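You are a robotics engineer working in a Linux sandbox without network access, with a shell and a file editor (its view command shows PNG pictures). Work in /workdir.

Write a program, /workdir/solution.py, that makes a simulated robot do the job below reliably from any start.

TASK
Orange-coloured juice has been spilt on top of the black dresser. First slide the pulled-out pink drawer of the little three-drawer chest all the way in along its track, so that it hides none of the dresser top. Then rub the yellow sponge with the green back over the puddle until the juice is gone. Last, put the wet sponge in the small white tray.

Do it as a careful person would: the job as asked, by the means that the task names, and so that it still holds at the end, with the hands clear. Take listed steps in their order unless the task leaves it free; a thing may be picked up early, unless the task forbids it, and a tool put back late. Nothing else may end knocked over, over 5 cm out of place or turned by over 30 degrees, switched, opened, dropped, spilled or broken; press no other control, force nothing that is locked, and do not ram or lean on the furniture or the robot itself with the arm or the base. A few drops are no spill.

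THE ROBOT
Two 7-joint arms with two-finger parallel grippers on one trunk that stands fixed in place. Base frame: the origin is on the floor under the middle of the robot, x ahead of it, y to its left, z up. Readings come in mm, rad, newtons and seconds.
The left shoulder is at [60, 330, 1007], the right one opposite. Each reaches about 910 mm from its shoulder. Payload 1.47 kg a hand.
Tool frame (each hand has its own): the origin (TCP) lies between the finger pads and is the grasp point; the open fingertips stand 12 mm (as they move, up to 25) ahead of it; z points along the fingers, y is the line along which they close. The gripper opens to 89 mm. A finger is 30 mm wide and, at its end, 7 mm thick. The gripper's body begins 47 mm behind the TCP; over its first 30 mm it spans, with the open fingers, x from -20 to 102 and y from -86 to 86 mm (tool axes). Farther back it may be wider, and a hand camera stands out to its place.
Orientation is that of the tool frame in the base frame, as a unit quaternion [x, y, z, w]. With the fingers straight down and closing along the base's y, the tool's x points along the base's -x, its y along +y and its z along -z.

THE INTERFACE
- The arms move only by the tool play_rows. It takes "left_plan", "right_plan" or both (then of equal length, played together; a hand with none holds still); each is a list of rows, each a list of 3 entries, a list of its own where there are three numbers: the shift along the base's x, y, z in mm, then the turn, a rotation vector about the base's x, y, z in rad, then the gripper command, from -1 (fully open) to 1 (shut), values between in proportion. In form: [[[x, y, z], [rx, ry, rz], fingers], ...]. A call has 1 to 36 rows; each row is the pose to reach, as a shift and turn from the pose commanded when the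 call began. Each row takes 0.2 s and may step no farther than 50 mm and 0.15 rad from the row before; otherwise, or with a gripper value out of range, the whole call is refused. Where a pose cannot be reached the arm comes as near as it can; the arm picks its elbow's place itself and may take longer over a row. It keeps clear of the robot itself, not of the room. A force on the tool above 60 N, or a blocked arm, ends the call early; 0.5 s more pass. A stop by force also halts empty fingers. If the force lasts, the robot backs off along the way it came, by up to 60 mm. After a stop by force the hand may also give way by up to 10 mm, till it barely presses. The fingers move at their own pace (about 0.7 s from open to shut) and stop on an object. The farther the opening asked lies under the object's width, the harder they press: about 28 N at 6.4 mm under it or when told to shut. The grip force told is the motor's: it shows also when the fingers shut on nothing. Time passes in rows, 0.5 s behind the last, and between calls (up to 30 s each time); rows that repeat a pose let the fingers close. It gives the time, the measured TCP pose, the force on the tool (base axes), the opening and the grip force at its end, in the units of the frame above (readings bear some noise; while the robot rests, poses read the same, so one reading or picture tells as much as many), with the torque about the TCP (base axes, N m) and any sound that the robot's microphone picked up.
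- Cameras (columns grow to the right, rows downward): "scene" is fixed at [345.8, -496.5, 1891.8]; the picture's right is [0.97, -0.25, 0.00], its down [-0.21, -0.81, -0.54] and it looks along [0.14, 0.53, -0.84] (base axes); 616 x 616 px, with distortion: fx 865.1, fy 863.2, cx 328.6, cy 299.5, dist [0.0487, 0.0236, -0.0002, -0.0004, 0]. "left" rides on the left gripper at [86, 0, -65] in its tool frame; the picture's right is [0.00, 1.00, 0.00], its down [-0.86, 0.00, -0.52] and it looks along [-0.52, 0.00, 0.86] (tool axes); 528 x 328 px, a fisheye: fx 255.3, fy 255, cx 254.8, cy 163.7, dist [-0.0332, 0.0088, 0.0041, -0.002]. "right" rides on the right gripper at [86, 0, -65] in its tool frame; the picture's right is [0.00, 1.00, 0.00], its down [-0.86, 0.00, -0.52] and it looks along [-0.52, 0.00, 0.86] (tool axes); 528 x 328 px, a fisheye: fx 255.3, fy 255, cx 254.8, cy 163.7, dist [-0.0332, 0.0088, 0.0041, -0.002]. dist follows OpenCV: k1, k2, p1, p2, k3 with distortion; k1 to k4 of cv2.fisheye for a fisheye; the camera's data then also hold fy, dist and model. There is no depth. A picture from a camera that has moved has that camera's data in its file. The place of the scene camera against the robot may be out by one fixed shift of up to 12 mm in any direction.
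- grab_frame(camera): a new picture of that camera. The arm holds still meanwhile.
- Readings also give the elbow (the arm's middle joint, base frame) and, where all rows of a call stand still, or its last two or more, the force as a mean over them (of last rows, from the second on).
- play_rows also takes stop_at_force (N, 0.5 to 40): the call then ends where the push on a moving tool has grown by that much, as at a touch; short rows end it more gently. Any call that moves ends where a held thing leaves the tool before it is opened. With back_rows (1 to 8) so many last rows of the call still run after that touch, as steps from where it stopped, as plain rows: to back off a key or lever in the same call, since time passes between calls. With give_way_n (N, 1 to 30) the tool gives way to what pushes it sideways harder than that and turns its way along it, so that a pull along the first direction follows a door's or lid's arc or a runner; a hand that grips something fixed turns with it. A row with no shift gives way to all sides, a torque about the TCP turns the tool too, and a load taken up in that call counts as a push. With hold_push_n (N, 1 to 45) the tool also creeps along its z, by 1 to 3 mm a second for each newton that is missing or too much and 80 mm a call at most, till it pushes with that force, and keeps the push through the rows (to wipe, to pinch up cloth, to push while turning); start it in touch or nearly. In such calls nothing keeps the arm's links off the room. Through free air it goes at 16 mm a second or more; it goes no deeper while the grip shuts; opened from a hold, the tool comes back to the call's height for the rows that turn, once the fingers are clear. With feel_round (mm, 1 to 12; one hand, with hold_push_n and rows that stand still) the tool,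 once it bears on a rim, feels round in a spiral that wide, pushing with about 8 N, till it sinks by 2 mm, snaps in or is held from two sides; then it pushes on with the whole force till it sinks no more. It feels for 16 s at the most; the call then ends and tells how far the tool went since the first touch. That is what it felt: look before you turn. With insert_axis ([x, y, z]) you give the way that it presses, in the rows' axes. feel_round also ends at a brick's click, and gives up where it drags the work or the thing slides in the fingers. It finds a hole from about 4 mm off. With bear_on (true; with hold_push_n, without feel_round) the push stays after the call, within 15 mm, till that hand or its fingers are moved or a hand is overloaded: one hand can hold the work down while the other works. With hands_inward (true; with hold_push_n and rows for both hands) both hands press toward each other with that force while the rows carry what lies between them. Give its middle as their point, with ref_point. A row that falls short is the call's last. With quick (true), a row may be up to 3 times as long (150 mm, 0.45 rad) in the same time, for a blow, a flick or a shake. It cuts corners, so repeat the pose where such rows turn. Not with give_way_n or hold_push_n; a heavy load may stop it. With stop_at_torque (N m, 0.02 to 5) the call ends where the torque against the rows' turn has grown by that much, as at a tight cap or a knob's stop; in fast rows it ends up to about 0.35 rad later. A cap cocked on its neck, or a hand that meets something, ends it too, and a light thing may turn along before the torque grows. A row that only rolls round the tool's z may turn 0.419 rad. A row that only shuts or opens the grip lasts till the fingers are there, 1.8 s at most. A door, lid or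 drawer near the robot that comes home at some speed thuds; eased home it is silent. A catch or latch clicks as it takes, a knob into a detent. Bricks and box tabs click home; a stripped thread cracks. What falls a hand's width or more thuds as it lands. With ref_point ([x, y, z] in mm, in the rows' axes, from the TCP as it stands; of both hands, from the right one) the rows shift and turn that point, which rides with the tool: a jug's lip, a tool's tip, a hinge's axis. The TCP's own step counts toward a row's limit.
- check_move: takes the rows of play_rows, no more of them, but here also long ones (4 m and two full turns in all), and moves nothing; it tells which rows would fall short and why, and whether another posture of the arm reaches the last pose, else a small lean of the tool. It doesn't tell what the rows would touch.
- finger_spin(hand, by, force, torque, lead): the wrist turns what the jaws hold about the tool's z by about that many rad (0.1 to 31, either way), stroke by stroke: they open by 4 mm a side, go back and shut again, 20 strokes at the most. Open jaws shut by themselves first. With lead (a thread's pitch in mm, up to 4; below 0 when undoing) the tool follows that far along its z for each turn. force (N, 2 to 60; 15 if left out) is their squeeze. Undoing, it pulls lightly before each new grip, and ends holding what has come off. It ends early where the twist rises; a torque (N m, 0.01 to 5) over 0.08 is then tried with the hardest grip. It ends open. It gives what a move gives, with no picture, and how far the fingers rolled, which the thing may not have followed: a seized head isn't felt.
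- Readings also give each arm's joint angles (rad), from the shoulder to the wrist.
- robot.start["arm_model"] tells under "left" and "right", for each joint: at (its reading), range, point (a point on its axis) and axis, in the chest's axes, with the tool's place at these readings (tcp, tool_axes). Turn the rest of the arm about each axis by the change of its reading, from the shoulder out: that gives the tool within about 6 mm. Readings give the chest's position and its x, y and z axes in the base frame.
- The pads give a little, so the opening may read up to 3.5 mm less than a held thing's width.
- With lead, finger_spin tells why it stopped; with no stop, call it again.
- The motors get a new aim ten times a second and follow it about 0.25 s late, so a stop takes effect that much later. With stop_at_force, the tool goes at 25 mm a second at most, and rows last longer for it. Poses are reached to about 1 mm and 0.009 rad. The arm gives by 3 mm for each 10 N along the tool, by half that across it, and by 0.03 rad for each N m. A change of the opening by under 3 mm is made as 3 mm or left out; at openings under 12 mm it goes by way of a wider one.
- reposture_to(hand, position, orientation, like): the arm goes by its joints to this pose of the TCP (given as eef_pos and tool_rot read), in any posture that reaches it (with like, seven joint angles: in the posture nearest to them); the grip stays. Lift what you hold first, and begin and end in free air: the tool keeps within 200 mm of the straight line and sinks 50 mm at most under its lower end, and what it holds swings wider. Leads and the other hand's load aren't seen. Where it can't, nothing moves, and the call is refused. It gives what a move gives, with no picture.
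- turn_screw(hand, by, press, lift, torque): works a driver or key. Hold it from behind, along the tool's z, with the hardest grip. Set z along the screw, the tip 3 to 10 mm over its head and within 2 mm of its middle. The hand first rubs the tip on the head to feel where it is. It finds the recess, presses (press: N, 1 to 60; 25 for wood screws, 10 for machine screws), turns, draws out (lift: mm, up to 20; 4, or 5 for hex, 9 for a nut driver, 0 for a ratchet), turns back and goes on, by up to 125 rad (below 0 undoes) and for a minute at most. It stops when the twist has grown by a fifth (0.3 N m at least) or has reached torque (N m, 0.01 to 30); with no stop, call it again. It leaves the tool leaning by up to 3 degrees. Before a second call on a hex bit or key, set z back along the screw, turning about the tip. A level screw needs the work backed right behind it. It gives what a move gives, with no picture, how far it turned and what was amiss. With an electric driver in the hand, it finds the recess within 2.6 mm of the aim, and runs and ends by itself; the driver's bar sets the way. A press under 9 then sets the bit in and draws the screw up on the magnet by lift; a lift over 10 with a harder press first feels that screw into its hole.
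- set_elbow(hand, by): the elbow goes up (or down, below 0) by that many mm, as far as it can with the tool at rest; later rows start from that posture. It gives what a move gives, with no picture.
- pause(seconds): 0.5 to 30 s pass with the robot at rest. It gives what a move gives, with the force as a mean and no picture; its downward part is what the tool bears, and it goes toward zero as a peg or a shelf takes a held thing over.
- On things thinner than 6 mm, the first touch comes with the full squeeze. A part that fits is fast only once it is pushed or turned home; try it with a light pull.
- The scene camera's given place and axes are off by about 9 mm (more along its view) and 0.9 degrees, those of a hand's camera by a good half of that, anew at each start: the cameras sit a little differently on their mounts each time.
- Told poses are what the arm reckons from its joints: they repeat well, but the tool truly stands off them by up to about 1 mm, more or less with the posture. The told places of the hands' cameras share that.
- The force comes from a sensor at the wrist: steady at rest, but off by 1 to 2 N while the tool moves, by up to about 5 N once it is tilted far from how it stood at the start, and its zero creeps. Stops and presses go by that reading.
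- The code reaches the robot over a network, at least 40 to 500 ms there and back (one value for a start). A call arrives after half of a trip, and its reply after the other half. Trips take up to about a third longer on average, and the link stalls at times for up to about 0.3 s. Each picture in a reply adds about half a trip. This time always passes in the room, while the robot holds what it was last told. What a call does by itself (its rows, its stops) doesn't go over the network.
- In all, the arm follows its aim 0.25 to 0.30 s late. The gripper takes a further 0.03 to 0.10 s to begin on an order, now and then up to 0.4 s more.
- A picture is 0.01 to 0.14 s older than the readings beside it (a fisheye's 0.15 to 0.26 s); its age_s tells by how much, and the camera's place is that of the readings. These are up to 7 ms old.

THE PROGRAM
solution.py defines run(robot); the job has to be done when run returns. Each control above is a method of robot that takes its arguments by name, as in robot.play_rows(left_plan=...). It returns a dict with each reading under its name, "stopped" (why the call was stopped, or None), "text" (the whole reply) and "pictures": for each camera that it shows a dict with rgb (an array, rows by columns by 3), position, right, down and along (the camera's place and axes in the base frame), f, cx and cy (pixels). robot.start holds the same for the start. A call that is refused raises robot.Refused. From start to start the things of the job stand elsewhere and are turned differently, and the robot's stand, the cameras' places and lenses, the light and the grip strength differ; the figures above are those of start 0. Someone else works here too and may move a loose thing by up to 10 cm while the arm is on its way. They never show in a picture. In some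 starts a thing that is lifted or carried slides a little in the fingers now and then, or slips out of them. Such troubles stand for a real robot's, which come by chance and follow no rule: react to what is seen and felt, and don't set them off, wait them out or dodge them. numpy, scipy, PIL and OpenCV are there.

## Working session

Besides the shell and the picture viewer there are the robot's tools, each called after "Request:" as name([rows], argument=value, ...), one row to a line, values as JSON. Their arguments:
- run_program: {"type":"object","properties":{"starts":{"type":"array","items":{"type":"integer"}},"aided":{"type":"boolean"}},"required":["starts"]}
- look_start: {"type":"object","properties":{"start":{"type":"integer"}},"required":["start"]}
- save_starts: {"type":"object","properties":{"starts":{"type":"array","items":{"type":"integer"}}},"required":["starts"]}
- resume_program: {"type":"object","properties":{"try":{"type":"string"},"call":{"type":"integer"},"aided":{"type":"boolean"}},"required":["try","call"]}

Start 0 reads:
time_s: 0.0
left_eef_pos: [369.2, 129.9, 1111.4]
left_tool_rot: [0.001, 1.0, 0.0, -0.001]
left_ft_force: [0.0, 0.0, 0.0]
left_wrist_torque: [0.0, 0.0, 0.0]
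left_gripper_width: 88.8
left_grasp_force: 0.1
left_joint angles: [0.913, -0.375, -0.265, 1.983, -0.096, 1.524, -2.473]
left_elbow: [34.0, 385.9, 1298.0]
right_eef_pos: [329.4, -626.5, 1138.3]
right_tool_rot: [0.0, 1.0, 0.0, 0.001]
right_ft_force: [0.0, 0.0, 0.0]
right_wrist_torque: [0.0, 0.0, 0.0]
right_gripper_width: 88.8
right_grasp_force: 0.0
right_joint angles: [-0.665, -0.237, -0.141, 1.796, -0.031, 1.581, 2.34]
right_elbow: [40.9, -324.1, 1304.0]
chest position: [0.2, -0.0, 1006.9]
chest axes: [[1.0, -0.0005, 0.0], [0.0005, 1.0, 0.0], [0.0, 0.0, 1.0]]
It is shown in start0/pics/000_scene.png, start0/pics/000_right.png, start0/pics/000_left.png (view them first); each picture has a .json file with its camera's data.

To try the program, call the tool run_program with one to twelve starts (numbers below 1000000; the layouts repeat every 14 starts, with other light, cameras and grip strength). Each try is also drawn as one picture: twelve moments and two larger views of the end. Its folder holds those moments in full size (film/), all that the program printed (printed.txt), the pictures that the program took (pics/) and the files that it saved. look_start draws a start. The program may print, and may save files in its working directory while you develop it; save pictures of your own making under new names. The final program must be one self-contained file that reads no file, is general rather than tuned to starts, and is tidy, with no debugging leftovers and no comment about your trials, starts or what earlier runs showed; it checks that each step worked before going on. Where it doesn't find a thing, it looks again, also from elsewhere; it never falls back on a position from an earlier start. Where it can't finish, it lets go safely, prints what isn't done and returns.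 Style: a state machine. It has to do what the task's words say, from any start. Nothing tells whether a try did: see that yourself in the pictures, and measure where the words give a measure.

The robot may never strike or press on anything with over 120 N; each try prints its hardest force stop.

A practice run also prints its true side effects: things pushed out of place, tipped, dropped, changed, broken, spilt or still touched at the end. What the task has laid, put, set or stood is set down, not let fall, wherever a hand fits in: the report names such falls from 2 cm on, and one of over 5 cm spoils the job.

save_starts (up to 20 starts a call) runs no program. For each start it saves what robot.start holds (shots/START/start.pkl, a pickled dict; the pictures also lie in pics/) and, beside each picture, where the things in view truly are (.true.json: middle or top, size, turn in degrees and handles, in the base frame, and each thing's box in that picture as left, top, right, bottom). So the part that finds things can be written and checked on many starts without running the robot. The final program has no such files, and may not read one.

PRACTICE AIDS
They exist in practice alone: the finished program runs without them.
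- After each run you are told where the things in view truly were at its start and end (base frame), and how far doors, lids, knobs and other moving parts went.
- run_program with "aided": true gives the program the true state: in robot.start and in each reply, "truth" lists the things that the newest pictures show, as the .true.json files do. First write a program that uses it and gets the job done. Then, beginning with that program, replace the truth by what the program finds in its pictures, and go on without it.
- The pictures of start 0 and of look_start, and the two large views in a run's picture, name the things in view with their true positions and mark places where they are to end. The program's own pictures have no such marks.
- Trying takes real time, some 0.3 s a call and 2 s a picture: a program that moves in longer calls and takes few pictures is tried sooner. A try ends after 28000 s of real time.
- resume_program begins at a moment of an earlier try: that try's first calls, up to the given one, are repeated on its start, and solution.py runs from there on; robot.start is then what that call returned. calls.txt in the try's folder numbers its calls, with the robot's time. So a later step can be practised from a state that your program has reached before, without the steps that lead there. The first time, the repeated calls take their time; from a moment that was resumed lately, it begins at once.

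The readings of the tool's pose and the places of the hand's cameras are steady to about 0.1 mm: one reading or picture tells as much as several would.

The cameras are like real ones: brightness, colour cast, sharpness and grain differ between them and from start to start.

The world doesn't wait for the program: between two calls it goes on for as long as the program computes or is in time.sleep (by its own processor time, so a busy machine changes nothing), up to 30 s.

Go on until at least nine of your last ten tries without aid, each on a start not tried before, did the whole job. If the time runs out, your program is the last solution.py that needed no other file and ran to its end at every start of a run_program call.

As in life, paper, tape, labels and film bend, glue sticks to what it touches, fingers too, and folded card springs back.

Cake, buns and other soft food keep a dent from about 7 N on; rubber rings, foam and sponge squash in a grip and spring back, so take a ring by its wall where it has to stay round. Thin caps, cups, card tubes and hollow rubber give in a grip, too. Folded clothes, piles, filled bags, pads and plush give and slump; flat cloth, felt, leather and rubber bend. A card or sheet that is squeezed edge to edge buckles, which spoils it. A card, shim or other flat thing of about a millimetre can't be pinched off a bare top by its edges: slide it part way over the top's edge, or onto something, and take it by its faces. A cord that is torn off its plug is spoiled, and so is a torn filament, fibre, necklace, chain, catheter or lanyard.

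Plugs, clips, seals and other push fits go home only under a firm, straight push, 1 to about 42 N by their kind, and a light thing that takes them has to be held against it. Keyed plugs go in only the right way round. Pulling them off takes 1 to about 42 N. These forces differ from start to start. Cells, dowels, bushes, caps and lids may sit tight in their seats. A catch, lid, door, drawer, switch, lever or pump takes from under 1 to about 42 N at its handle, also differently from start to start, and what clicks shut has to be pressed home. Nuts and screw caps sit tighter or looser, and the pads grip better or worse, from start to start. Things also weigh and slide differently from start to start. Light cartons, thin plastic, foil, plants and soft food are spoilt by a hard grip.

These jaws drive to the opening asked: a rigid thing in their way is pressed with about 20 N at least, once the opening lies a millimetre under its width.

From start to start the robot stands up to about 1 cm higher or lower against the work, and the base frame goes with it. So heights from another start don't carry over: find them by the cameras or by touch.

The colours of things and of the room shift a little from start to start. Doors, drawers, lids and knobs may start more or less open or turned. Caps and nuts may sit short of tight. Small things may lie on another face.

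```bash
cd /workdir; ls -laR . | head -60; cat start0/pics/*.json; nproc; free -g; python3 -c "import cv2, scipy, numpy; print(cv2.__version__, scipy.__version__, numpy.__version__)"
```

```text
.:
total 16
drwxr-xr-x  4 agent agent 4096 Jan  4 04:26 .
drwxr-xr-x 22 root  root  4096 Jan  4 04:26 ..
drwxr-xr-x  2 agent agent 4096 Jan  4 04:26 pics
drwxr-xr-x  3 agent agent 4096 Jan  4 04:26 start0

./pics:
total 8
drwxr-xr-x 2 agent agent 4096 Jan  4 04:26 .
drwxr-xr-x 4 agent agent 4096 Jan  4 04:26 ..

./start0:
total 12
drwxr-xr-x 3 agent agent 4096 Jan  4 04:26 .
drwxr-xr-x 4 agent agent 4096 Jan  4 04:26 ..
drwxr-xr-x 2 agent agent 4096 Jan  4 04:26 pics

./start0/pics:
total 1132
drwxr-xr-x 2 agent agent   4096 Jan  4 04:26 .
drwxr-xr-x 3 agent agent   4096 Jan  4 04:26 ..
-rw-r--r-- 1 agent agent    267 Jan  1  1970 000_left.json
-rw-r--r-- 1 agent agent 266349 Jan  1  1970 000_left.png
-rw-r--r-- 1 agent agent    268 Jan  1  1970 000_right.json
-rw-r--r-- 1 agent agent 227743 Jan  1  1970 000_right.png
-rw-r--r-- 1 agent agent    274 Jan  1  1970 000_scene.json
-rw-r--r-- 1 agent agent 636553 Jan  1  1970 000_scene.png
{"position": [282.7, 129.8, 1177.4], "right": [0.0015, 1.0, 0.0017], "down": [0.857, -0.0022, 0.5153], "along": [0.5153, 0.0008, -0.857], "f": 255.3, "cx": 254.8, "cy": 163.7, "fy": 255.0, "dist": [-0.0332, 0.0088, 0.0041, -0.002], "model": "fisheye", "age_s": 0.249}{"position": [242.5, -627.1, 1202.7], "right": [0.0007, 1.0, 0.0013], "down": [0.8553, -0.0013, 0.518], "along": [0.518, 0.0008, -0.8553], "f": 255.3, "cx": 254.8, "cy": 163.7, "fy": 255.0, "dist": [-0.0332, 0.0088, 0.0041, -0.002], "model": "fisheye", "age_s": 0.224}{"position": [345.8, -496.5, 1891.8], "right": [0.9672, -0.254, 0.0], "down": [-0.2132, -0.8117, -0.5438], "along": [0.1381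, 0.526, -0.8392], "f": 865.1, "cx": 328.6, "cy": 299.5, "fy": 863.2, "dist": [0.0487, 0.0236, -0.0002, -0.0004, 0], "model": "radial", "age_s": 0.121}2
               total        used        free      shared  buff/cache   available
Mem:               3           0           3           0           0           3
Swap:              0           0           0
4.12.0 1.16.1 2.3.5
```

View /workdir/start0/pics/000_scene.png

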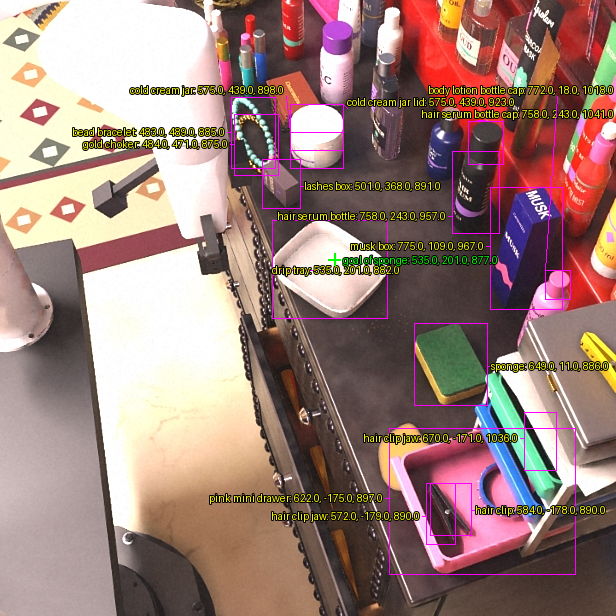

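View /workdir/start0/pics/000_right.png

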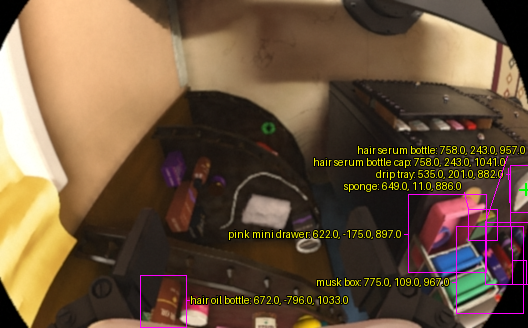

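View /workdir/start0/pics/000_left.png

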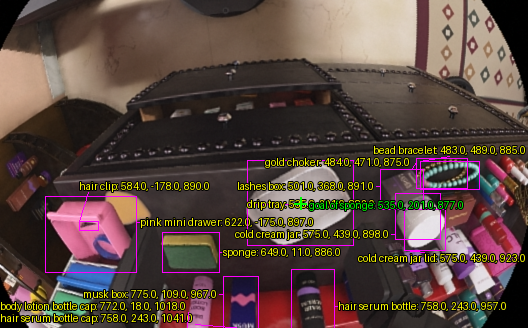

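Request:
save_starts(starts=[0,1,2,3,4,5,6,7,8,9,10,11,12,13,14,15,16,17,18,19])

```text
shots/0: start.pkl, pics/000_scene.true.json, pics/000_right.true.json, pics/000_left.true.json
shots/1: start.pkl, pics/000_scene.true.json, pics/000_right.true.json, pics/000_left.true.json
shots/2: start.pkl, pics/000_scene.true.json, pics/000_right.true.json, pics/000_left.true.json
shots/3: start.pkl, pics/000_scene.true.json, pics/000_right.true.json, pics/000_left.true.json
shots/4: start.pkl, pics/000_scene.true.json, pics/000_right.true.json, pics/000_left.true.json
shots/5: start.pkl, pics/000_scene.true.json, pics/000_right.true.json, pics/000_left.true.json
shots/6: start.pkl, pics/000_scene.true.json, pics/000_right.true.json, pics/000_left.true.json
shots/7: start.pkl, pics/000_scene.true.json, pics/000_right.true.json, pics/000_left.true.json
shots/8: start.pkl, pics/000_scene.true.json, pics/000_right.true.json, pics/000_left.true.json
shots/9: start.pkl, pics/000_scene.true.json, pics/000_right.true.json, pics/000_left.true.json
shots/10: start.pkl, pics/000_scene.true.json, pics/000_right.true.json, pics/000_left.true.json
shots/11: start.pkl, pics/000_scene.true.json, pics/000_right.true.json, pics/000_left.true.json
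shots/12: start.pkl, pics/000_scene.true.json, pics/000_right.true.json, pics/000_left.true.json
shots/13: start.pkl, pics/000_scene.true.json, pics/000_right.true.json, pics/000_left.true.json
shots/14: start.pkl, pics/000_scene.true.json, pics/000_right.true.json, pics/000_left.true.json
shots/15: start.pkl, pics/000_scene.true.json, pics/000_right.true.json, pics/000_left.true.json
shots/16: start.pkl, pics/000_scene.true.json, pics/000_right.true.json, pics/000_left.true.json
shots/17: start.pkl, pics/000_scene.true.json, pics/000_right.true.json, pics/000_left.true.json
shots/18: start.pkl, pics/000_scene.true.json, pics/000_right.true.json, pics/000_left.true.json
shots/19: start.pkl, pics/000_scene.true.json, pics/000_right.true.json, pics/000_left.true.json
```

```bash
cd /workdir; ls shots/0 shots/0/pics; cat shots/0/pics/000_scene.true.json; echo; python3 -c "
import pickle
s=pickle.load(open('shots/0/start.pkl','rb'))
for k,v in s.items():
    if k=='pictures':
        for c,p in v.items(): print(c,{a:(b if a!='rgb' else b.shape) for a,b in p.items()})
    else: print(k, repr(v))
"
```

```text
shots/0:
pics
start.pkl

shots/0/pics:
000_left.json
000_left.png
000_left.true.json
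000_right.json
000_right.png
000_right.true.json
000_scene.json
000_scene.png
000_scene.true.json
{"time_s": 0.0, "things": [{"name": "pink mini drawer", "centre": [622.0, -175.0, 897.0], "handles": [[534.0, -183.0, 929.0]], "moves": "slides", "axis": [-1.0, -0.09, 0.0], "now": 98.8, "shut_open": [0.0, 120.0], "box": [389, 428, 575, 574]}, {"name": "sponge", "centre": [649.0, 11.0, 886.0], "corners": [[684.0, -31.0, 873.0], [675.0, 58.0, 873.0], [615.0, 52.0, 873.0], [624.0, -37.0, 887.0]], "top_z": 902.0, "box": [414, 323, 487, 405]}, {"name": "drip tray", "centre": [535.0, 201.0, 882.0], "size": [144.0, 120.0, 24.0], "yaw": -55.0, "tilt": 0, "foot_top_z": [870.0, 894.0], "box": [272, 220, 387, 318]}, {"name": "lashes box", "centre": [501.0, 368.0, 891.0], "size": [42.0, 25.0, 60.0], "yaw": -53.0, "tilt": 90, "foot_top_z": [870.0, 912.0], "box": [262, 159, 300, 208]}, {"name": "hair oil bottle", "centre": [672.0, -796.0, 1033.0], "size": [44.0, 44.0, 156.0], "yaw": -155.0, "tilt": 0, "foot_top_z": [955.0, 1110.0]}, {"name": "hair serum bottle cap", "centre": [758.0, 243.0, 1041.0], "size": [40.0, 40.0, 40.0], "yaw": -88.0, "tilt": 0, "foot_top_z": [1021.0, 1061.0], "box": [468, 121, 503, 164]}, {"name": "cold cream jar lid", "centre": [575.0, 439.0, 923.0], "size": [82.0, 82.0, 14.0], "yaw": -80.0, "tilt": 0, "foot_top_z": [916.0, 930.0], "box": [290, 104, 343, 150]}, {"name": "body lotion bottle cap", "centre": [772.0, 18.0, 1018.0], "size": [24.0, 24.0, 26.0], "yaw": -83.0, "tilt": 0, "foot_top_z": [1005.0, 1031.0], "box": [545, 270, 570, 299]}, {"name": "gold choker", "centre": [484.0, 471.0, 875.0], "size": [132.0, 56.0, 10.0], "yaw": -85.0, "tilt": 0, "foot_top_z": [870.0, 880.0], "box": [234, 114, 278, 175]}, {"name": "cold cream jar", "centre": [575.0, 439.0, 898.0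], "size": [82.0, 82.0, 56.0], "yaw": -80.0, "tilt": 0, "foot_top_z": [870.0, 926.0], "box": [290, 132, 343, 168]}, {"name": "musk box", "centre": [775.0, 109.0, 967.0], "size": [50.0, 40.0, 193.0], "yaw": -86.0, "tilt": 0, "foot_top_z": [870.0, 1063.0], "box": [490, 187, 562, 309]}, {"name": "hair clip jaw", "centre": [572.0, -179.0, 890.0], "moves": "turns", "axis": [-0.02, -0.01, 1.0], "pivot": [578.0, -183.0, 890.0], "now": -0.0, "shut_open": [0.0, 24.0], "box": [426, 483, 455, 544]}, {"name": "hair clip jaw", "centre": [670.0, -171.0, 1036.0], "moves": "turns", "axis": [-0.02, -0.01, 1.0], "pivot": [677.0, -175.0, 1036.0], "now": -0.0, "shut_open": [0.0, 24.0], "box": [524, 412, 556, 470]}, {"name": "hair clip", "centre": [584.0, -178.0, 890.0], "size": [72.0, 11.0, 16.0], "yaw": -78.0, "tilt": 1, "foot_top_z": [882.0, 898.0], "box": [430, 483, 471, 535]}, {"name": "hair serum bottle", "centre": [758.0, 243.0, 957.0], "size": [46.0, 46.0, 173.0], "yaw": -88.0, "tilt": 0, "foot_top_z": [870.0, 1043.0], "box": [452, 151, 499, 233]}, {"name": "bead bracelet", "centre": [483.0, 489.0, 885.0], "size": [158.0, 50.0, 10.0], "yaw": -85.0, "tilt": 0, "foot_top_z": [880.0, 890.0], "box": [231, 97, 275, 168]}]}
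stopped None
text 'time_s: 0.0\nleft_eef_pos: [369.2, 129.9, 1111.4]\nleft_tool_rot: [0.001, 1.0, 0.0, -0.001]\nleft_ft_force: [0.0, 0.0, 0.0]\nleft_wrist_torque: [0.0, 0.0, 0.0]\nleft_gripper_width: 88.8\nleft_grasp_force: 0.1\nleft_joint angles: [0.913, -0.375, -0.265, 1.983, -0.096, 1.524, -2.473]\nleft_elbow: [34.0, 385.9, 1298.0]\nright_eef_pos: [329.4, -626.5, 1138.3]\nright_tool_rot: [0.0, 1.0, 0.0, 0.001]\nright_ft_force: [0.0, 0.0, 0.0]\nright_wrist_torque: [0.0, 0.0, 0.0]\nright_gripper_width: 88.8\nright_grasp_force: 0.0\nright_joint angles: [-0.665, -0.237, -0.141, 1.796, -0.031, 1.581, 2.34]\nright_elbow: [40.9, -324.1, 1304.0]\nchest position: [0.2, -0.0, 1006.9]\nchest axes: [[1.0, -0.0005, 0.0], [0.0005, 1.0, 0.0], [0.0, 0.0, 1.0]]'
time_s 0.0
left_eef_pos [369.2, 129.9, 1111.4]
left_tool_rot [0.001, 1.0, 0.0, -0.001]
left_ft_force [0.0, 0.0, 0.0]
left_wrist_torque [0.0, 0.0, 0.0]
left_gripper_width 88.8
left_grasp_force 0.1
left_joint angles [0.913, -0.375, -0.265, 1.983, -0.096, 1.524, -2.473]
left_elbow [34.0, 385.9, 1298.0]
right_eef_pos [329.4, -626.5, 1138.3]
right_tool_rot [0.0, 1.0, 0.0, 0.001]
right_ft_force [0.0, 0.0, 0.0]
right_wrist_torque [0.0, 0.0, 0.0]
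right_gripper_width 88.8
right_grasp_force 0.0
right_joint angles [-0.665, -0.237, -0.141, 1.796, -0.031, 1.581, 2.34]
right_elbow [40.9, -324.1, 1304.0]
chest position [0.2, -0.0, 1006.9]
chest axes [[1.0, -0.0005, 0.0], [0.0005, 1.0, 0.0], [0.0, 0.0, 1.0]]
scene {'position': array([ 345.8, -496.5, 1891.8]), 'right': array([ 0.9672, -0.254 ,  0.    ]), 'down': array([-0.2132, -0.8117, -0.5438]), 'along': array([ 0.1381,  0.526 , -0.8392]), 'f': 865.1, 'cx': 328.6, 'cy': 299.5, 'fy': 863.2, 'dist': array([ 0.0487,  0.0236, -0.0002, -0.0004,  0.    ]), 'model': 'radial', 'age_s': 0.121, 'rgb': (616, 616, 3)}
right {'position': array([ 242.5, -627.1, 1202.7]), 'right': array([7.0e-04, 1.0e+00, 1.3e-03]), 'down': array([ 0.8553, -0.0013,  0.518 ]), 'along': array([ 5.180e-01,  8.000e-04, -8.553e-01]), 'f': 255.3, 'cx': 254.8, 'cy': 163.7, 'fy': 255.0, 'dist': array([-0.0332,  0.0088,  0.0041, -0.002 ]), 'model': 'fisheye', 'age_s': 0.224, 'rgb': (328, 528, 3)}
left {'position': array([ 282.7,  129.8, 1177.4]), 'right': array([0.0015, 1.    , 0.0017]), 'down': array([ 0.857 , -0.0022,  0.5153]), 'along': array([ 5.153e-01,  8.000e-04, -8.570e-01]), 'f': 255.3, 'cx': 254.8, 'cy': 163.7, 'fy': 255.0, 'dist': array([-0.0332,  0.0088,  0.0041, -0.002 ]), 'model': 'fisheye', 'age_s': 0.249, 'rgb': (328, 528, 3)}
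arm_model {'left': {'at': [0.91193, -0.37525, -0.26477, 1.98339, -0.09564, 1.52367, -2.47261], 'range': [[-3.05433, 3.05433], [-2.02458, 2.05949], [-3.05433, 3.05433], [-0.05236, 3.15905], [-3.05433, 3.05433], [-1.65806, 3.10669], [-3.05433, 3.05433]], 'point': [[60.0, 330.0, 0.0], [60.0, 330.0, 0.0], [-5.7, 414.9, 272.6], [34.0, 386.0, 291.2], [309.8, 177.2, 351.4], [309.8, 177.2, 351.4], [369.2, 130.1, 254.3]], 'axis': [[0.0, 0.0, -1.0], [0.7907, 0.6122, 0.0], [0.2244, -0.2898, -0.9304], [0.6141, 0.7834, -0.0959], [-0.7831, 0.6199, 0.049], [0.6206, 0.7841, -0.0006], [0.0018, -0.0007, 1.0]], 'slides': [False, False, False, False, False, False, False], 'tcp': [368.9, 130.2, 104.5], 'tool_axes': [[-1.0, 0.0006, 0.0018], [0.0006, 1.0, 0.0007], [-0.0018, 0.0007, -1.0]]}, 'right': {'at': [-0.66462, -0.23771, -0.14102, 1.79525, -0.03159, 1.58109, 2.33961], 'range': [[-3.05433, 3.05433], [-2.02458, 2.05949], [-3.05433, 3.05433], [-0.05236, 3.15905], [-3.05433, 3.05433], [-1.65806, 3.10669], [-3.05433, 3.05433]], 'point': [[60.0, -330.0, 0.0], [60.0, -330.0, 0.0], [5.7, -287.5, 284.8], [40.9, -324.4, 297.0], [276.6, -571.8, 378.2], [276.6, -571.8, 378.2], [329.6, -626.3, 281.3]], 'axis': [[0.0, 0.0, 1.0], [0.6168, 0.7872, 0.0], [-0.1853, 0.1452, 0.9719], [0.7181, 0.6951, 0.0331], [0.6952, -0.7187, 0.011], [0.7188, 0.6953, 0.0015], [0.0015, 0.0005, -1.0]], 'slides': [False, False, False, False, False, False, False], 'tcp': [329.8, -626.3, 131.5], 'tool_axes': [[-1.0, 0.0001, -0.0015], [0.0001, 1.0, 0.0005], [0.0015, 0.0005, -1.0]]}}
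```

```bash
cd /workdir; mkdir -p dev; cat > dev/mont.py <<'E'
import pickle, numpy as np, cv2, sys
def load(i): return pickle.load(open(f'/workdir/shots/{i}/start.pkl','rb'))
def mont(ims, cols, path):
    h=max(i.shape[0] for i in ims); w=max(i.shape[1] for i in ims)
    rows=(len(ims)+cols-1)//cols
    M=np.zeros((rows*h,cols*w,3),np.uint8)
    for k,im in enumerate(ims):
        M[k//cols*h:k//cols*h+im.shape[0], k%cols*w:k%cols*w+im.shape[1]]=im
    cv2.imwrite(path,M[...,::-1])
if __name__=='__main__':
    for j,(a,b) in enumerate([(0,6),(6,12),(12,18)]):
        ims=[]
        for i in range(a,b):
            im=load(i)['pictures']['scene']['rgb'].copy()
            cv2.putText(im,str(i),(10,40),0,1.3,(0,0,255),3); ims.append(im)
        mont(ims,3,f'/workdir/dev/m{j}.png')
E
python3 dev/mont.py
```

```text
(no output)
```

View /workdir/dev/m0.png

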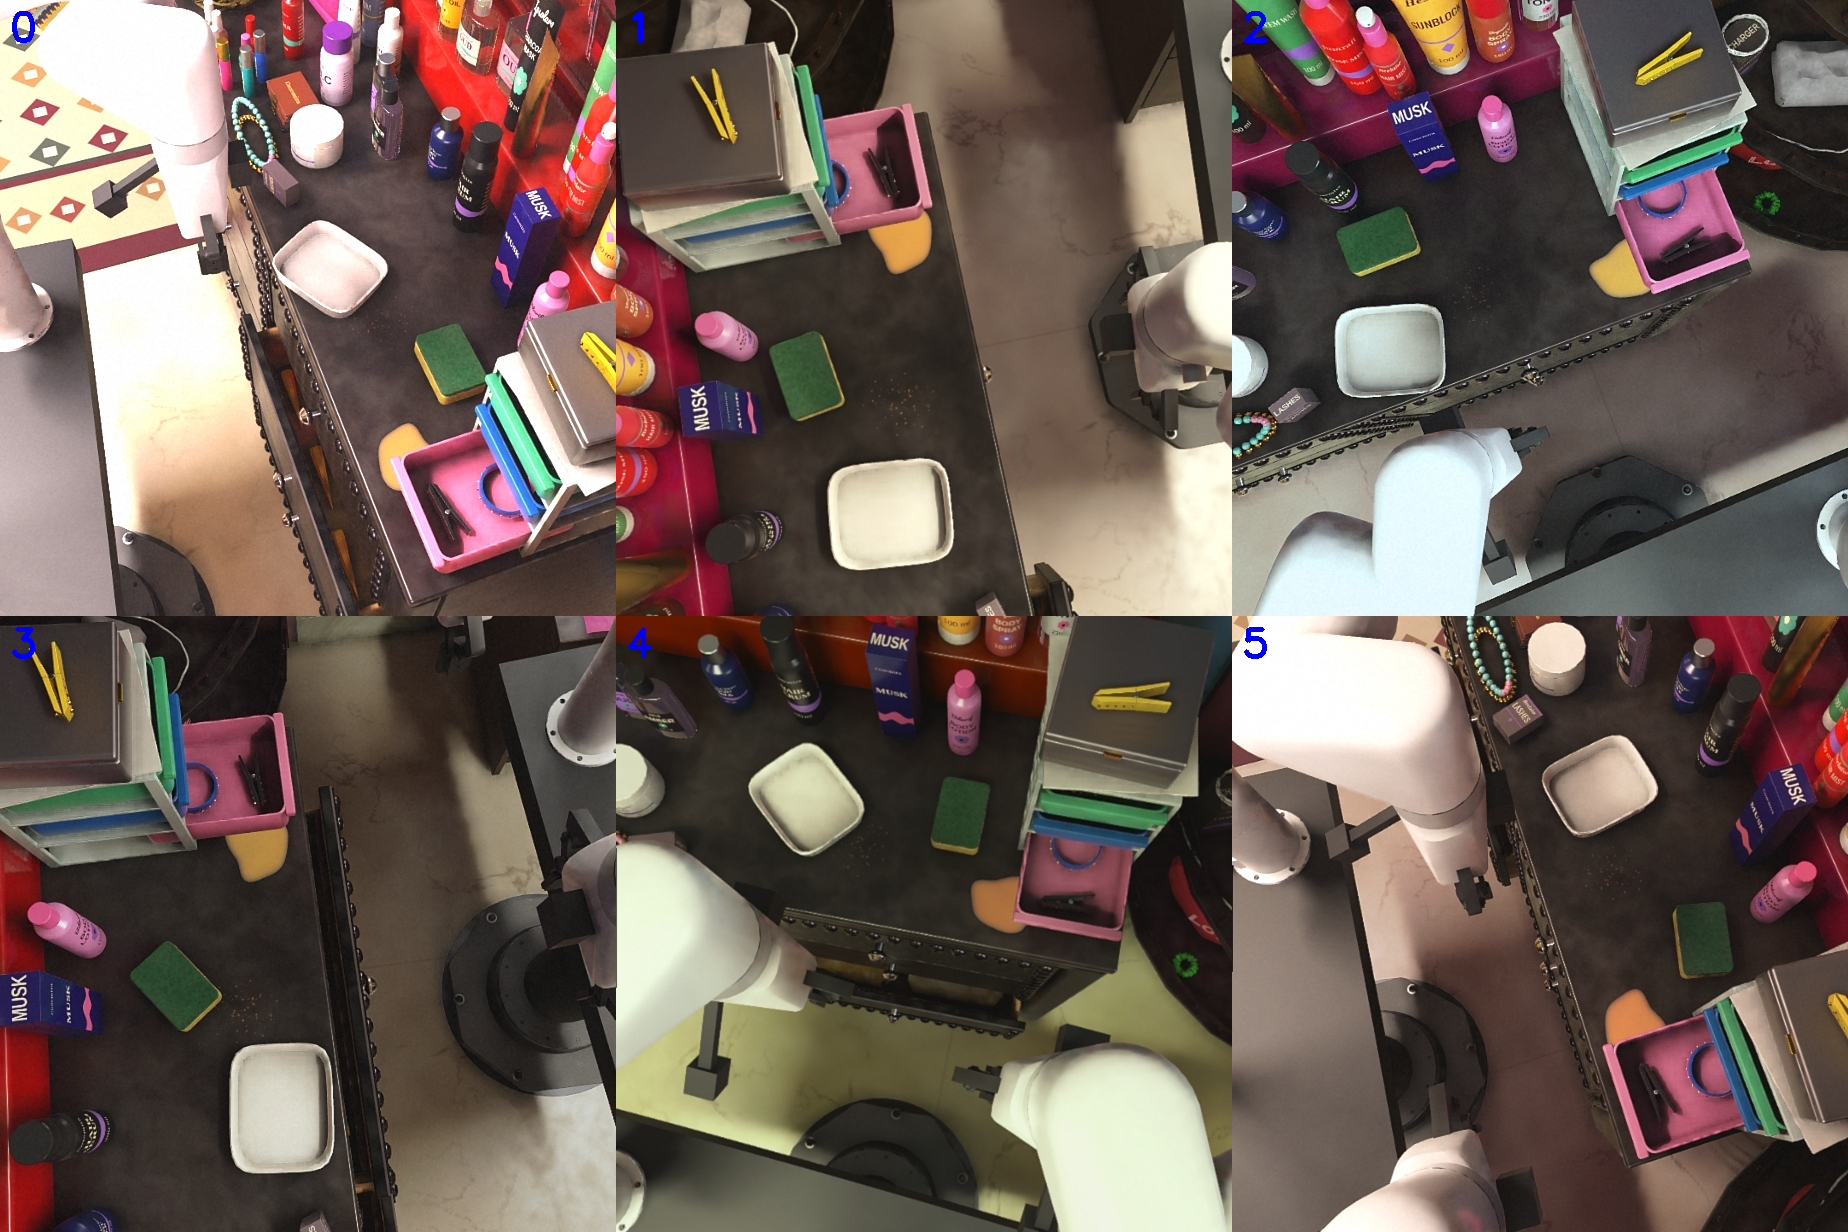

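View /workdir/dev/m1.png

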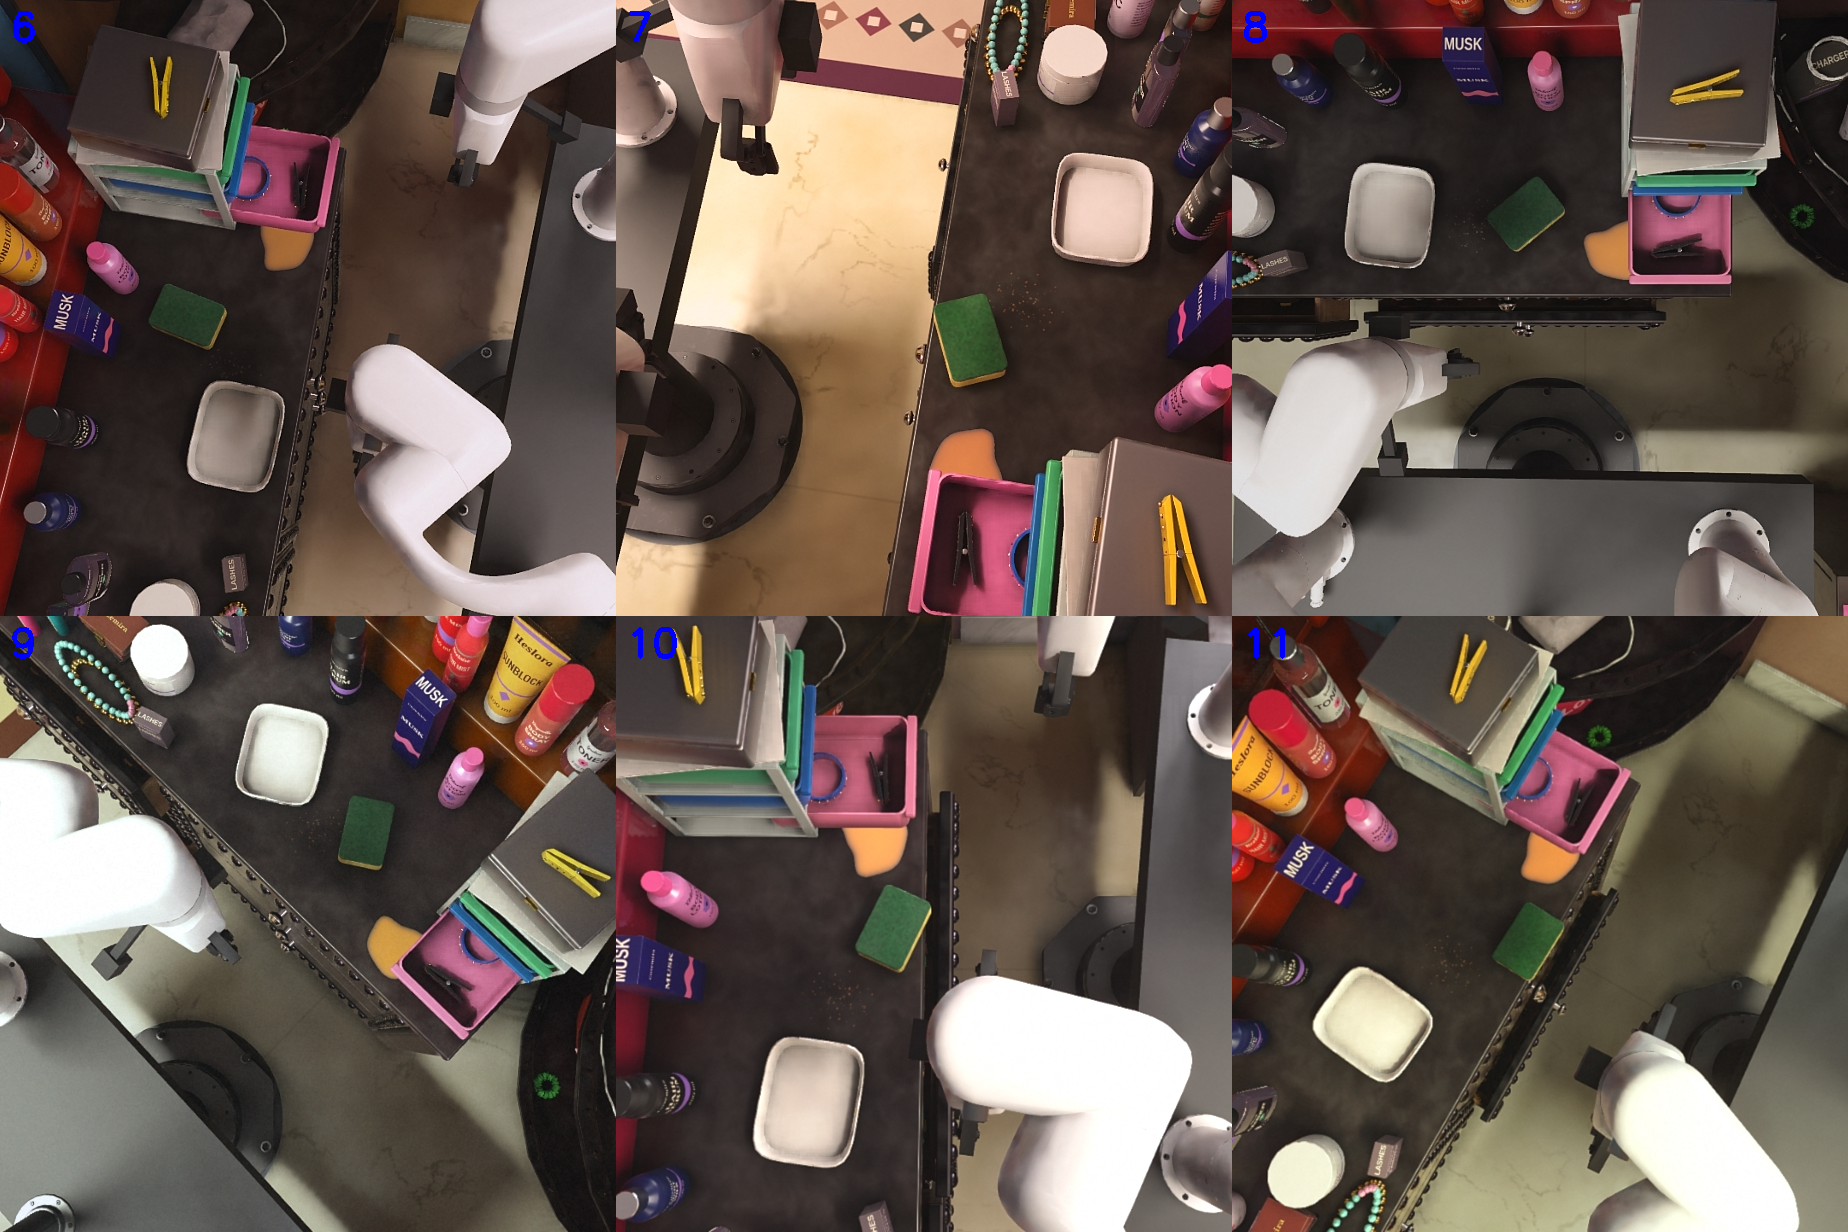

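View /workdir/dev/m2.png

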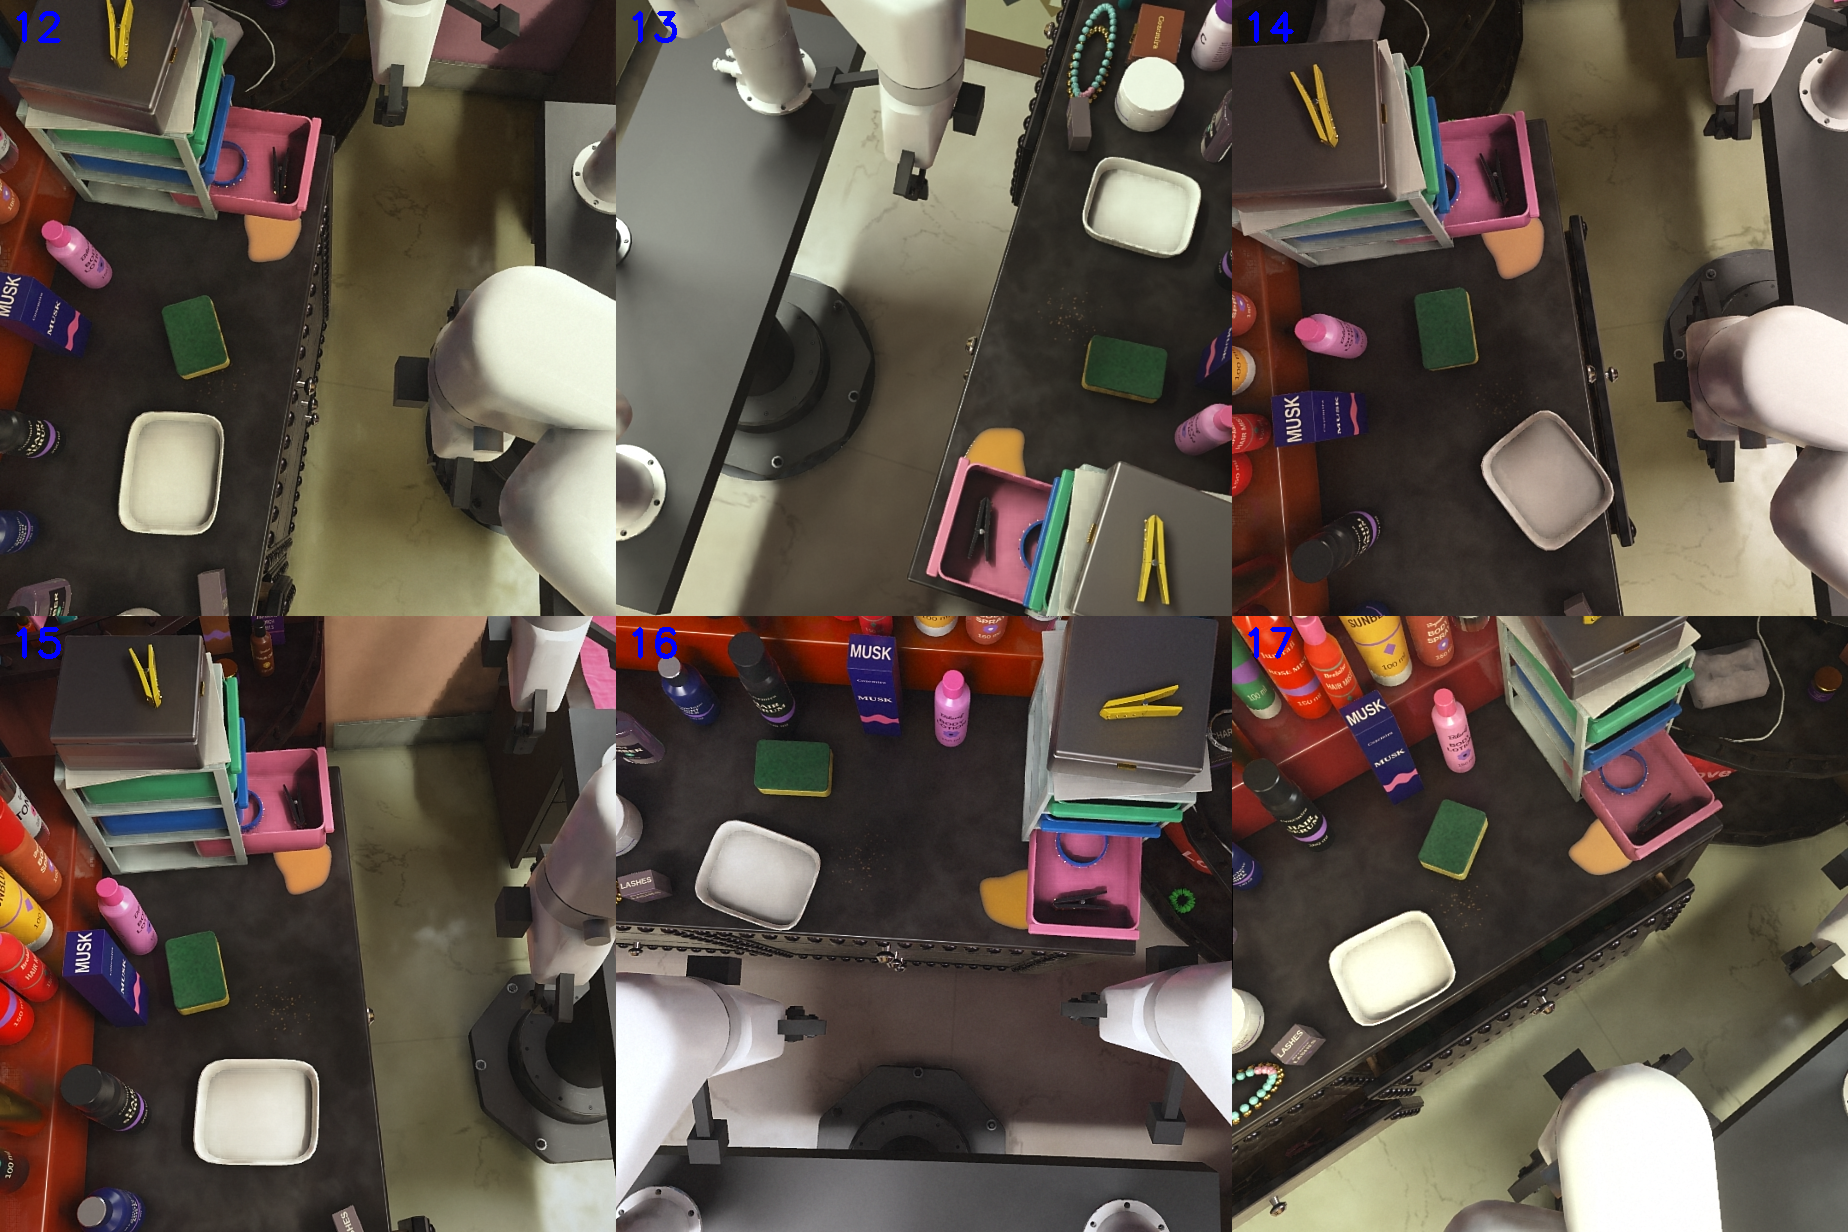

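```bash
cd /workdir; cat > dev/tab.py <<'E'
import json,sys,pickle,numpy as np,glob,os
ids=sorted(int(os.path.basename(p)) for p in glob.glob('shots/*'))
for i in ids:
    s=pickle.load(open(f'shots/{i}/start.pkl','rb'))
    T={}
    for c in ['scene','left','right']:
        for t in json.load(open(f'shots/{i}/pics/000_{c}.true.json'))['things']: T.setdefault(t['name'],t)
    d=T['pink mini drawer']; sp=T['sponge']; tr=T['drip tray']
    print(i,'D',d['centre'],d['handles'],d['axis'],d['now'],'| S',sp['centre'],sp.get('top_z'),'| T',tr['centre'],tr['size'],tr['yaw'],tr['foot_top_z'])
    print('     ',sp.get('corners'),'L',s['left_eef_pos'],'R',s['right_eef_pos'],'cam',s['pictures']['scene']['position'],s['pictures']['scene']['f'])
print({k for k in T})
E
python3 dev/tab.py
```

```text
0 D [622.0, -175.0, 897.0] [[534.0, -183.0, 929.0]] [-1.0, -0.09, 0.0] 98.8 | S [649.0, 11.0, 886.0] 902.0 | T [535.0, 201.0, 882.0] [144.0, 120.0, 24.0] -55.0 [870.0, 894.0]
      [[684.0, -31.0, 873.0], [675.0, 58.0, 873.0], [615.0, 52.0, 873.0], [624.0, -37.0, 887.0]] L [369.2, 129.9, 1111.4] R [329.4, -626.5, 1138.3] cam [ 345.8 -496.5 1891.8] 865.1
1 D [667.0, -144.0, 902.0] [[579.0, -154.0, 934.0]] [-0.99, -0.11, 0.0] 106.0 | S [738.0, 102.0, 891.0] 907.0 | T [648.0, 273.0, 887.0] [144.0, 120.0, 24.0] -179.0 [875.0, 900.0]
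      [[779.0, 67.0, 878.0], [755.0, 153.0, 878.0], [697.0, 137.0, 878.0], [721.0, 51.0, 904.0]] L [371.7, 123.9, 1083.6] R [353.6, -602.4, 1092.7] cam [ 571.1  225.  1921.3] 856.5
2 D [570.0, -232.0, 900.0] [[482.0, -229.0, 932.0]] [-1.0, 0.03, 0.0] 112.4 | S [692.0, 147.0, 889.0] 904.0 | T [547.0, 184.0, 885.0] [144.0, 120.0, 24.0] -108.0 [873.0, 897.0]
      [[722.0, 102.0, 876.0], [723.0, 191.0, 889.0], [663.0, 192.0, 876.0], [662.0, 102.0, 876.0]] L [376.6, 108.5, 1100.1] R [324.9, -630.3, 1096.0] cam [ 399.3   -4.  1924.3] 774.0
3 D [609.0, -290.0, 893.0] [[521.0, -284.0, 925.0]] [-1.0, 0.07, 0.0] 116.0 | S [706.0, -44.0, 882.0] 897.0 | T [607.0, 120.0, 878.0] [144.0, 120.0, 24.0] -100.0 [866.0, 890.0]
      [[755.0, -66.0, 869.0], [707.0, 10.0, 882.0], [656.0, -23.0, 869.0], [705.0, -98.0, 869.0]] L [318.9, 28.7, 1167.7] R [355.1, -296.3, 1151.4] cam [ 547.5  102.3 1764. ] 728.5
4 D [637.0, -190.0, 895.0] [[549.0, -196.0, 927.0]] [-1.0, -0.06, 0.0] 98.9 | S [677.0, -26.0, 885.0] 900.0 | T [647.0, 185.0, 881.0] [144.0, 120.0, 24.0] 52.0 [868.0, 893.0]
      [[724.0, -53.0, 898.0], [721.0, 6.0, 872.0], [631.0, 2.0, 872.0], [634.0, -58.0, 886.0]] L [383.7, 77.7, 1140.2] R [341.6, -191.0, 1147.3] cam [ 343.4  -98.8 1753.8] 678.9
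5 D [570.0, -179.0, 897.0] [[482.0, -184.0, 929.0]] [-1.0, -0.05, 0.0] 114.3 | S [643.0, -15.0, 886.0] 901.0 | T [570.0, 235.0, 882.0] [144.0, 120.0, 24.0] 14.0 [870.0, 894.0]
      [[680.0, 24.0, 873.0], [621.0, 35.0, 887.0], [605.0, -53.0, 899.0], [664.0, -64.0, 873.0]] L [380.4, 93.2, 1128.8] R [327.8, -214.5, 1181.5] cam [ 424.  -147.8 1761.4] 673.0
6 D [589.0, -191.0, 896.0] [[501.0, -197.0, 928.0]] [-1.0, -0.06, 0.0] 118.9 | S [656.0, 34.0, 886.0] 901.0 | T [545.0, 182.0, 882.0] [144.0, 120.0, 24.0] 92.0 [869.0, 894.0]
      [[705.0, 56.0, 873.0], [616.0, 70.0, 873.0], [607.0, 11.0, 887.0], [696.0, -3.0, 899.0]] L [369.7, 129.3, 1079.2] R [331.3, -207.7, 1137.7] cam [ 403.9  233.  2107. ] 865.1
7 D [636.0, -260.0, 897.0] [[548.0, -254.0, 929.0]] [-1.0, 0.06, 0.0] 100.6 | S [580.0, -30.0, 887.0] 902.0 | T [728.0, 156.0, 883.0] [144.0, 120.0, 24.0] -93.0 [870.0, 895.0]
      [[623.0, -62.0, 874.0], [593.0, 23.0, 874.0], [536.0, 3.0, 888.0], [566.0, -82.0, 900.0]] L [387.2, 60.3, 1175.8] R [328.5, -214.0, 1158.0] cam [ 555.6 -313.9 1741.6] 776.2
8 D [567.0, -229.0, 894.0] [[479.0, -229.0, 926.0]] [-1.0, -0.01, 0.0] 110.0 | S [573.0, -18.0, 883.0] 899.0 | T [570.0, 175.0, 879.0] [144.0, 120.0, 24.0] -7.0 [867.0, 892.0]
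      [[625.0, -34.0, 870.0], [568.0, 36.0, 896.0], [522.0, -2.0, 870.0], [579.0, -71.0, 870.0]] L [380.5, 93.0, 1092.6] R [305.0, -647.3, 1130.7] cam [ 453.5 -115.5 1933.3] 737.1
9 D [605.0, -151.0, 897.0] [[517.0, -153.0, 929.0]] [-1.0, -0.03, 0.0] 98.8 | S [632.0, 78.0, 886.0] 901.0 | T [625.0, 246.0, 882.0] [144.0, 120.0, 24.0] 34.0 [870.0, 894.0]
      [[686.0, 78.0, 899.0], [652.0, 128.0, 873.0], [578.0, 78.0, 873.0], [611.0, 28.0, 887.0]] L [373.3, 118.3, 1090.8] R [347.7, -608.3, 1127.1] cam [ 387.7  -75.8 1958.2] 758.8
10 D [602.0, -105.0, 905.0] [[515.0, -115.0, 937.0]] [-0.99, -0.12, 0.0] 116.2 | S [514.0, 88.0, 895.0] 910.0 | T [584.0, 310.0, 891.0] [144.0, 120.0, 24.0] 89.0 [878.0, 903.0]
      [[557.0, 122.0, 882.0], [499.0, 140.0, 896.0], [472.0, 55.0, 908.0], [529.0, 36.0, 882.0]] L [399.1, 232.7, 1104.8] R [368.6, -132.1, 1184.8] cam [ 425.2  250.8 1799.1] 725.3
11 D [623.0, -208.0, 904.0] [[535.0, -203.0, 936.0]] [-1.0, 0.06, 0.0] 110.0 | S [552.0, 5.0, 893.0] 909.0 | T [692.0, 202.0, 889.0] [144.0, 120.0, 24.0] 172.0 [877.0, 901.0]
      [[586.0, 47.0, 894.0], [526.0, 52.0, 880.0], [518.0, -37.0, 880.0], [577.0, -43.0, 880.0]] L [376.6, 108.9, 1149.5] R [321.7, -633.1, 1124.9] cam [ 465.6   85.3 1928.1] 738.6
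12 D [617.0, -236.0, 890.0] [[529.0, -229.0, 922.0]] [-1.0, 0.08, 0.0] 110.0 | S [661.0, 10.0, 880.0] 895.0 | T [666.0, 181.0, 876.0] [144.0, 120.0, 24.0] 91.0 [863.0, 888.0]
      [[705.0, -21.0, 881.0], [672.0, 63.0, 892.0], [616.0, 40.0, 867.0], [650.0, -43.0, 867.0]] L [374.0, 115.7, 1154.1] R [439.3, -224.2, 1141.0] cam [ 479.2  198.7 1770.6] 704.7
13 D [585.0, -258.0, 890.0] [[497.0, -255.0, 922.0]] [-1.0, 0.03, 0.0] 105.5 | S [664.0, -23.0, 879.0] 895.0 | T [640.0, 199.0, 875.0] [144.0, 120.0, 24.0] -2.0 [863.0, 887.0]
      [[710.0, -51.0, 880.0], [707.0, 9.0, 866.0], [617.0, 5.0, 866.0], [620.0, -55.0, 866.0]] L [382.1, 83.3, 1132.6] R [301.7, -649.4, 1127.1] cam [ 522.6 -319.4 1944.8] 865.1
14 D [622.0, -175.0, 897.0] [[534.0, -183.0, 929.0]] [-1.0, -0.09, 0.0] 98.8 | S [649.0, 11.0, 886.0] 902.0 | T [535.0, 201.0, 882.0] [144.0, 120.0, 24.0] -55.0 [870.0, 894.0]
      [[684.0, -31.0, 873.0], [675.0, 58.0, 873.0], [615.0, 52.0, 873.0], [624.0, -37.0, 887.0]] L [379.0, 98.9, 1087.0] R [342.0, -190.6, 1114.9] cam [ 512.6   99.4 1773.4] 707.5
15 D [667.0, -144.0, 902.0] [[579.0, -154.0, 934.0]] [-0.99, -0.11, 0.0] 106.0 | S [738.0, 102.0, 891.0] 907.0 | T [648.0, 273.0, 887.0] [144.0, 120.0, 24.0] -179.0 [875.0, 900.0]
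      [[779.0, 67.0, 878.0], [755.0, 153.0, 878.0], [697.0, 137.0, 878.0], [721.0, 51.0, 904.0]] L [363.2, 146.0, 1092.9] R [361.7, -149.3, 1104.4] cam [ 555.9  393.9 1744.6] 713.1
16 D [570.0, -232.0, 900.0] [[482.0, -229.0, 932.0]] [-1.0, 0.03, 0.0] 112.4 | S [692.0, 147.0, 889.0] 904.0 | T [547.0, 184.0, 885.0] [144.0, 120.0, 24.0] -108.0 [873.0, 897.0]
      [[722.0, 102.0, 876.0], [723.0, 191.0, 889.0], [663.0, 192.0, 876.0], [662.0, 102.0, 876.0]] L [370.7, 127.4, 1130.5] R [391.7, -246.4, 1109.3] cam [ 403.7  -48.5 1811.4] 713.7
17 D [609.0, -290.0, 893.0] [[521.0, -284.0, 925.0]] [-1.0, 0.07, 0.0] 116.0 | S [706.0, -44.0, 882.0] 897.0 | T [607.0, 120.0, 878.0] [144.0, 120.0, 24.0] -100.0 [866.0, 890.0]
      [[755.0, -66.0, 869.0], [707.0, 10.0, 882.0], [656.0, -23.0, 869.0], [705.0, -98.0, 869.0]] L [319.0, 31.9, 1146.0] R [313.7, -234.0, 1173.2] cam [ 362.5   56.7 1764. ] 669.9
18 D [637.0, -190.0, 895.0] [[549.0, -195.0, 927.0]] [-1.0, -0.07, 0.0] 98.9 | S [677.0, -26.0, 885.0] 900.0 | T [647.0, 185.0, 881.0] [144.0, 120.0, 24.0] 52.0 [868.0, 893.0]
      [[724.0, -53.0, 898.0], [721.0, 7.0, 872.0], [631.0, 2.0, 872.0], [634.0, -58.0, 886.0]] L [369.1, 130.6, 1185.5] R [341.4, -190.4, 1125.6] cam [ 559.4  -12.9 1782.4] 690.5
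19 D [570.0, -179.0, 897.0] [[482.0, -184.0, 929.0]] [-1.0, -0.05, 0.0] 114.3 | S [643.0, -15.0, 886.0] 901.0 | T [570.0, 235.0, 882.0] [144.0, 120.0, 24.0] 14.0 [870.0, 894.0]
      [[680.0, 24.0, 873.0], [621.0, 35.0, 887.0], [605.0, -53.0, 899.0], [664.0, -64.0, 873.0]] L [371.9, 121.4, 1163.7] R [328.2, -626.9, 1116.3] cam [ 489.5  -91.  1955.1] 726.6
{'drip tray', 'ubtan jar lid', 'pink mini drawer', 'musk box', 'hair oil bottle cap', 'hair oil bottle', 'hair clip jaw', 'sponge', 'hair clip', 'greeting cards box', 'hair serum bottle cap', 'body lotion bottle cap', 'lashes box', 'ubtan jar'}
```

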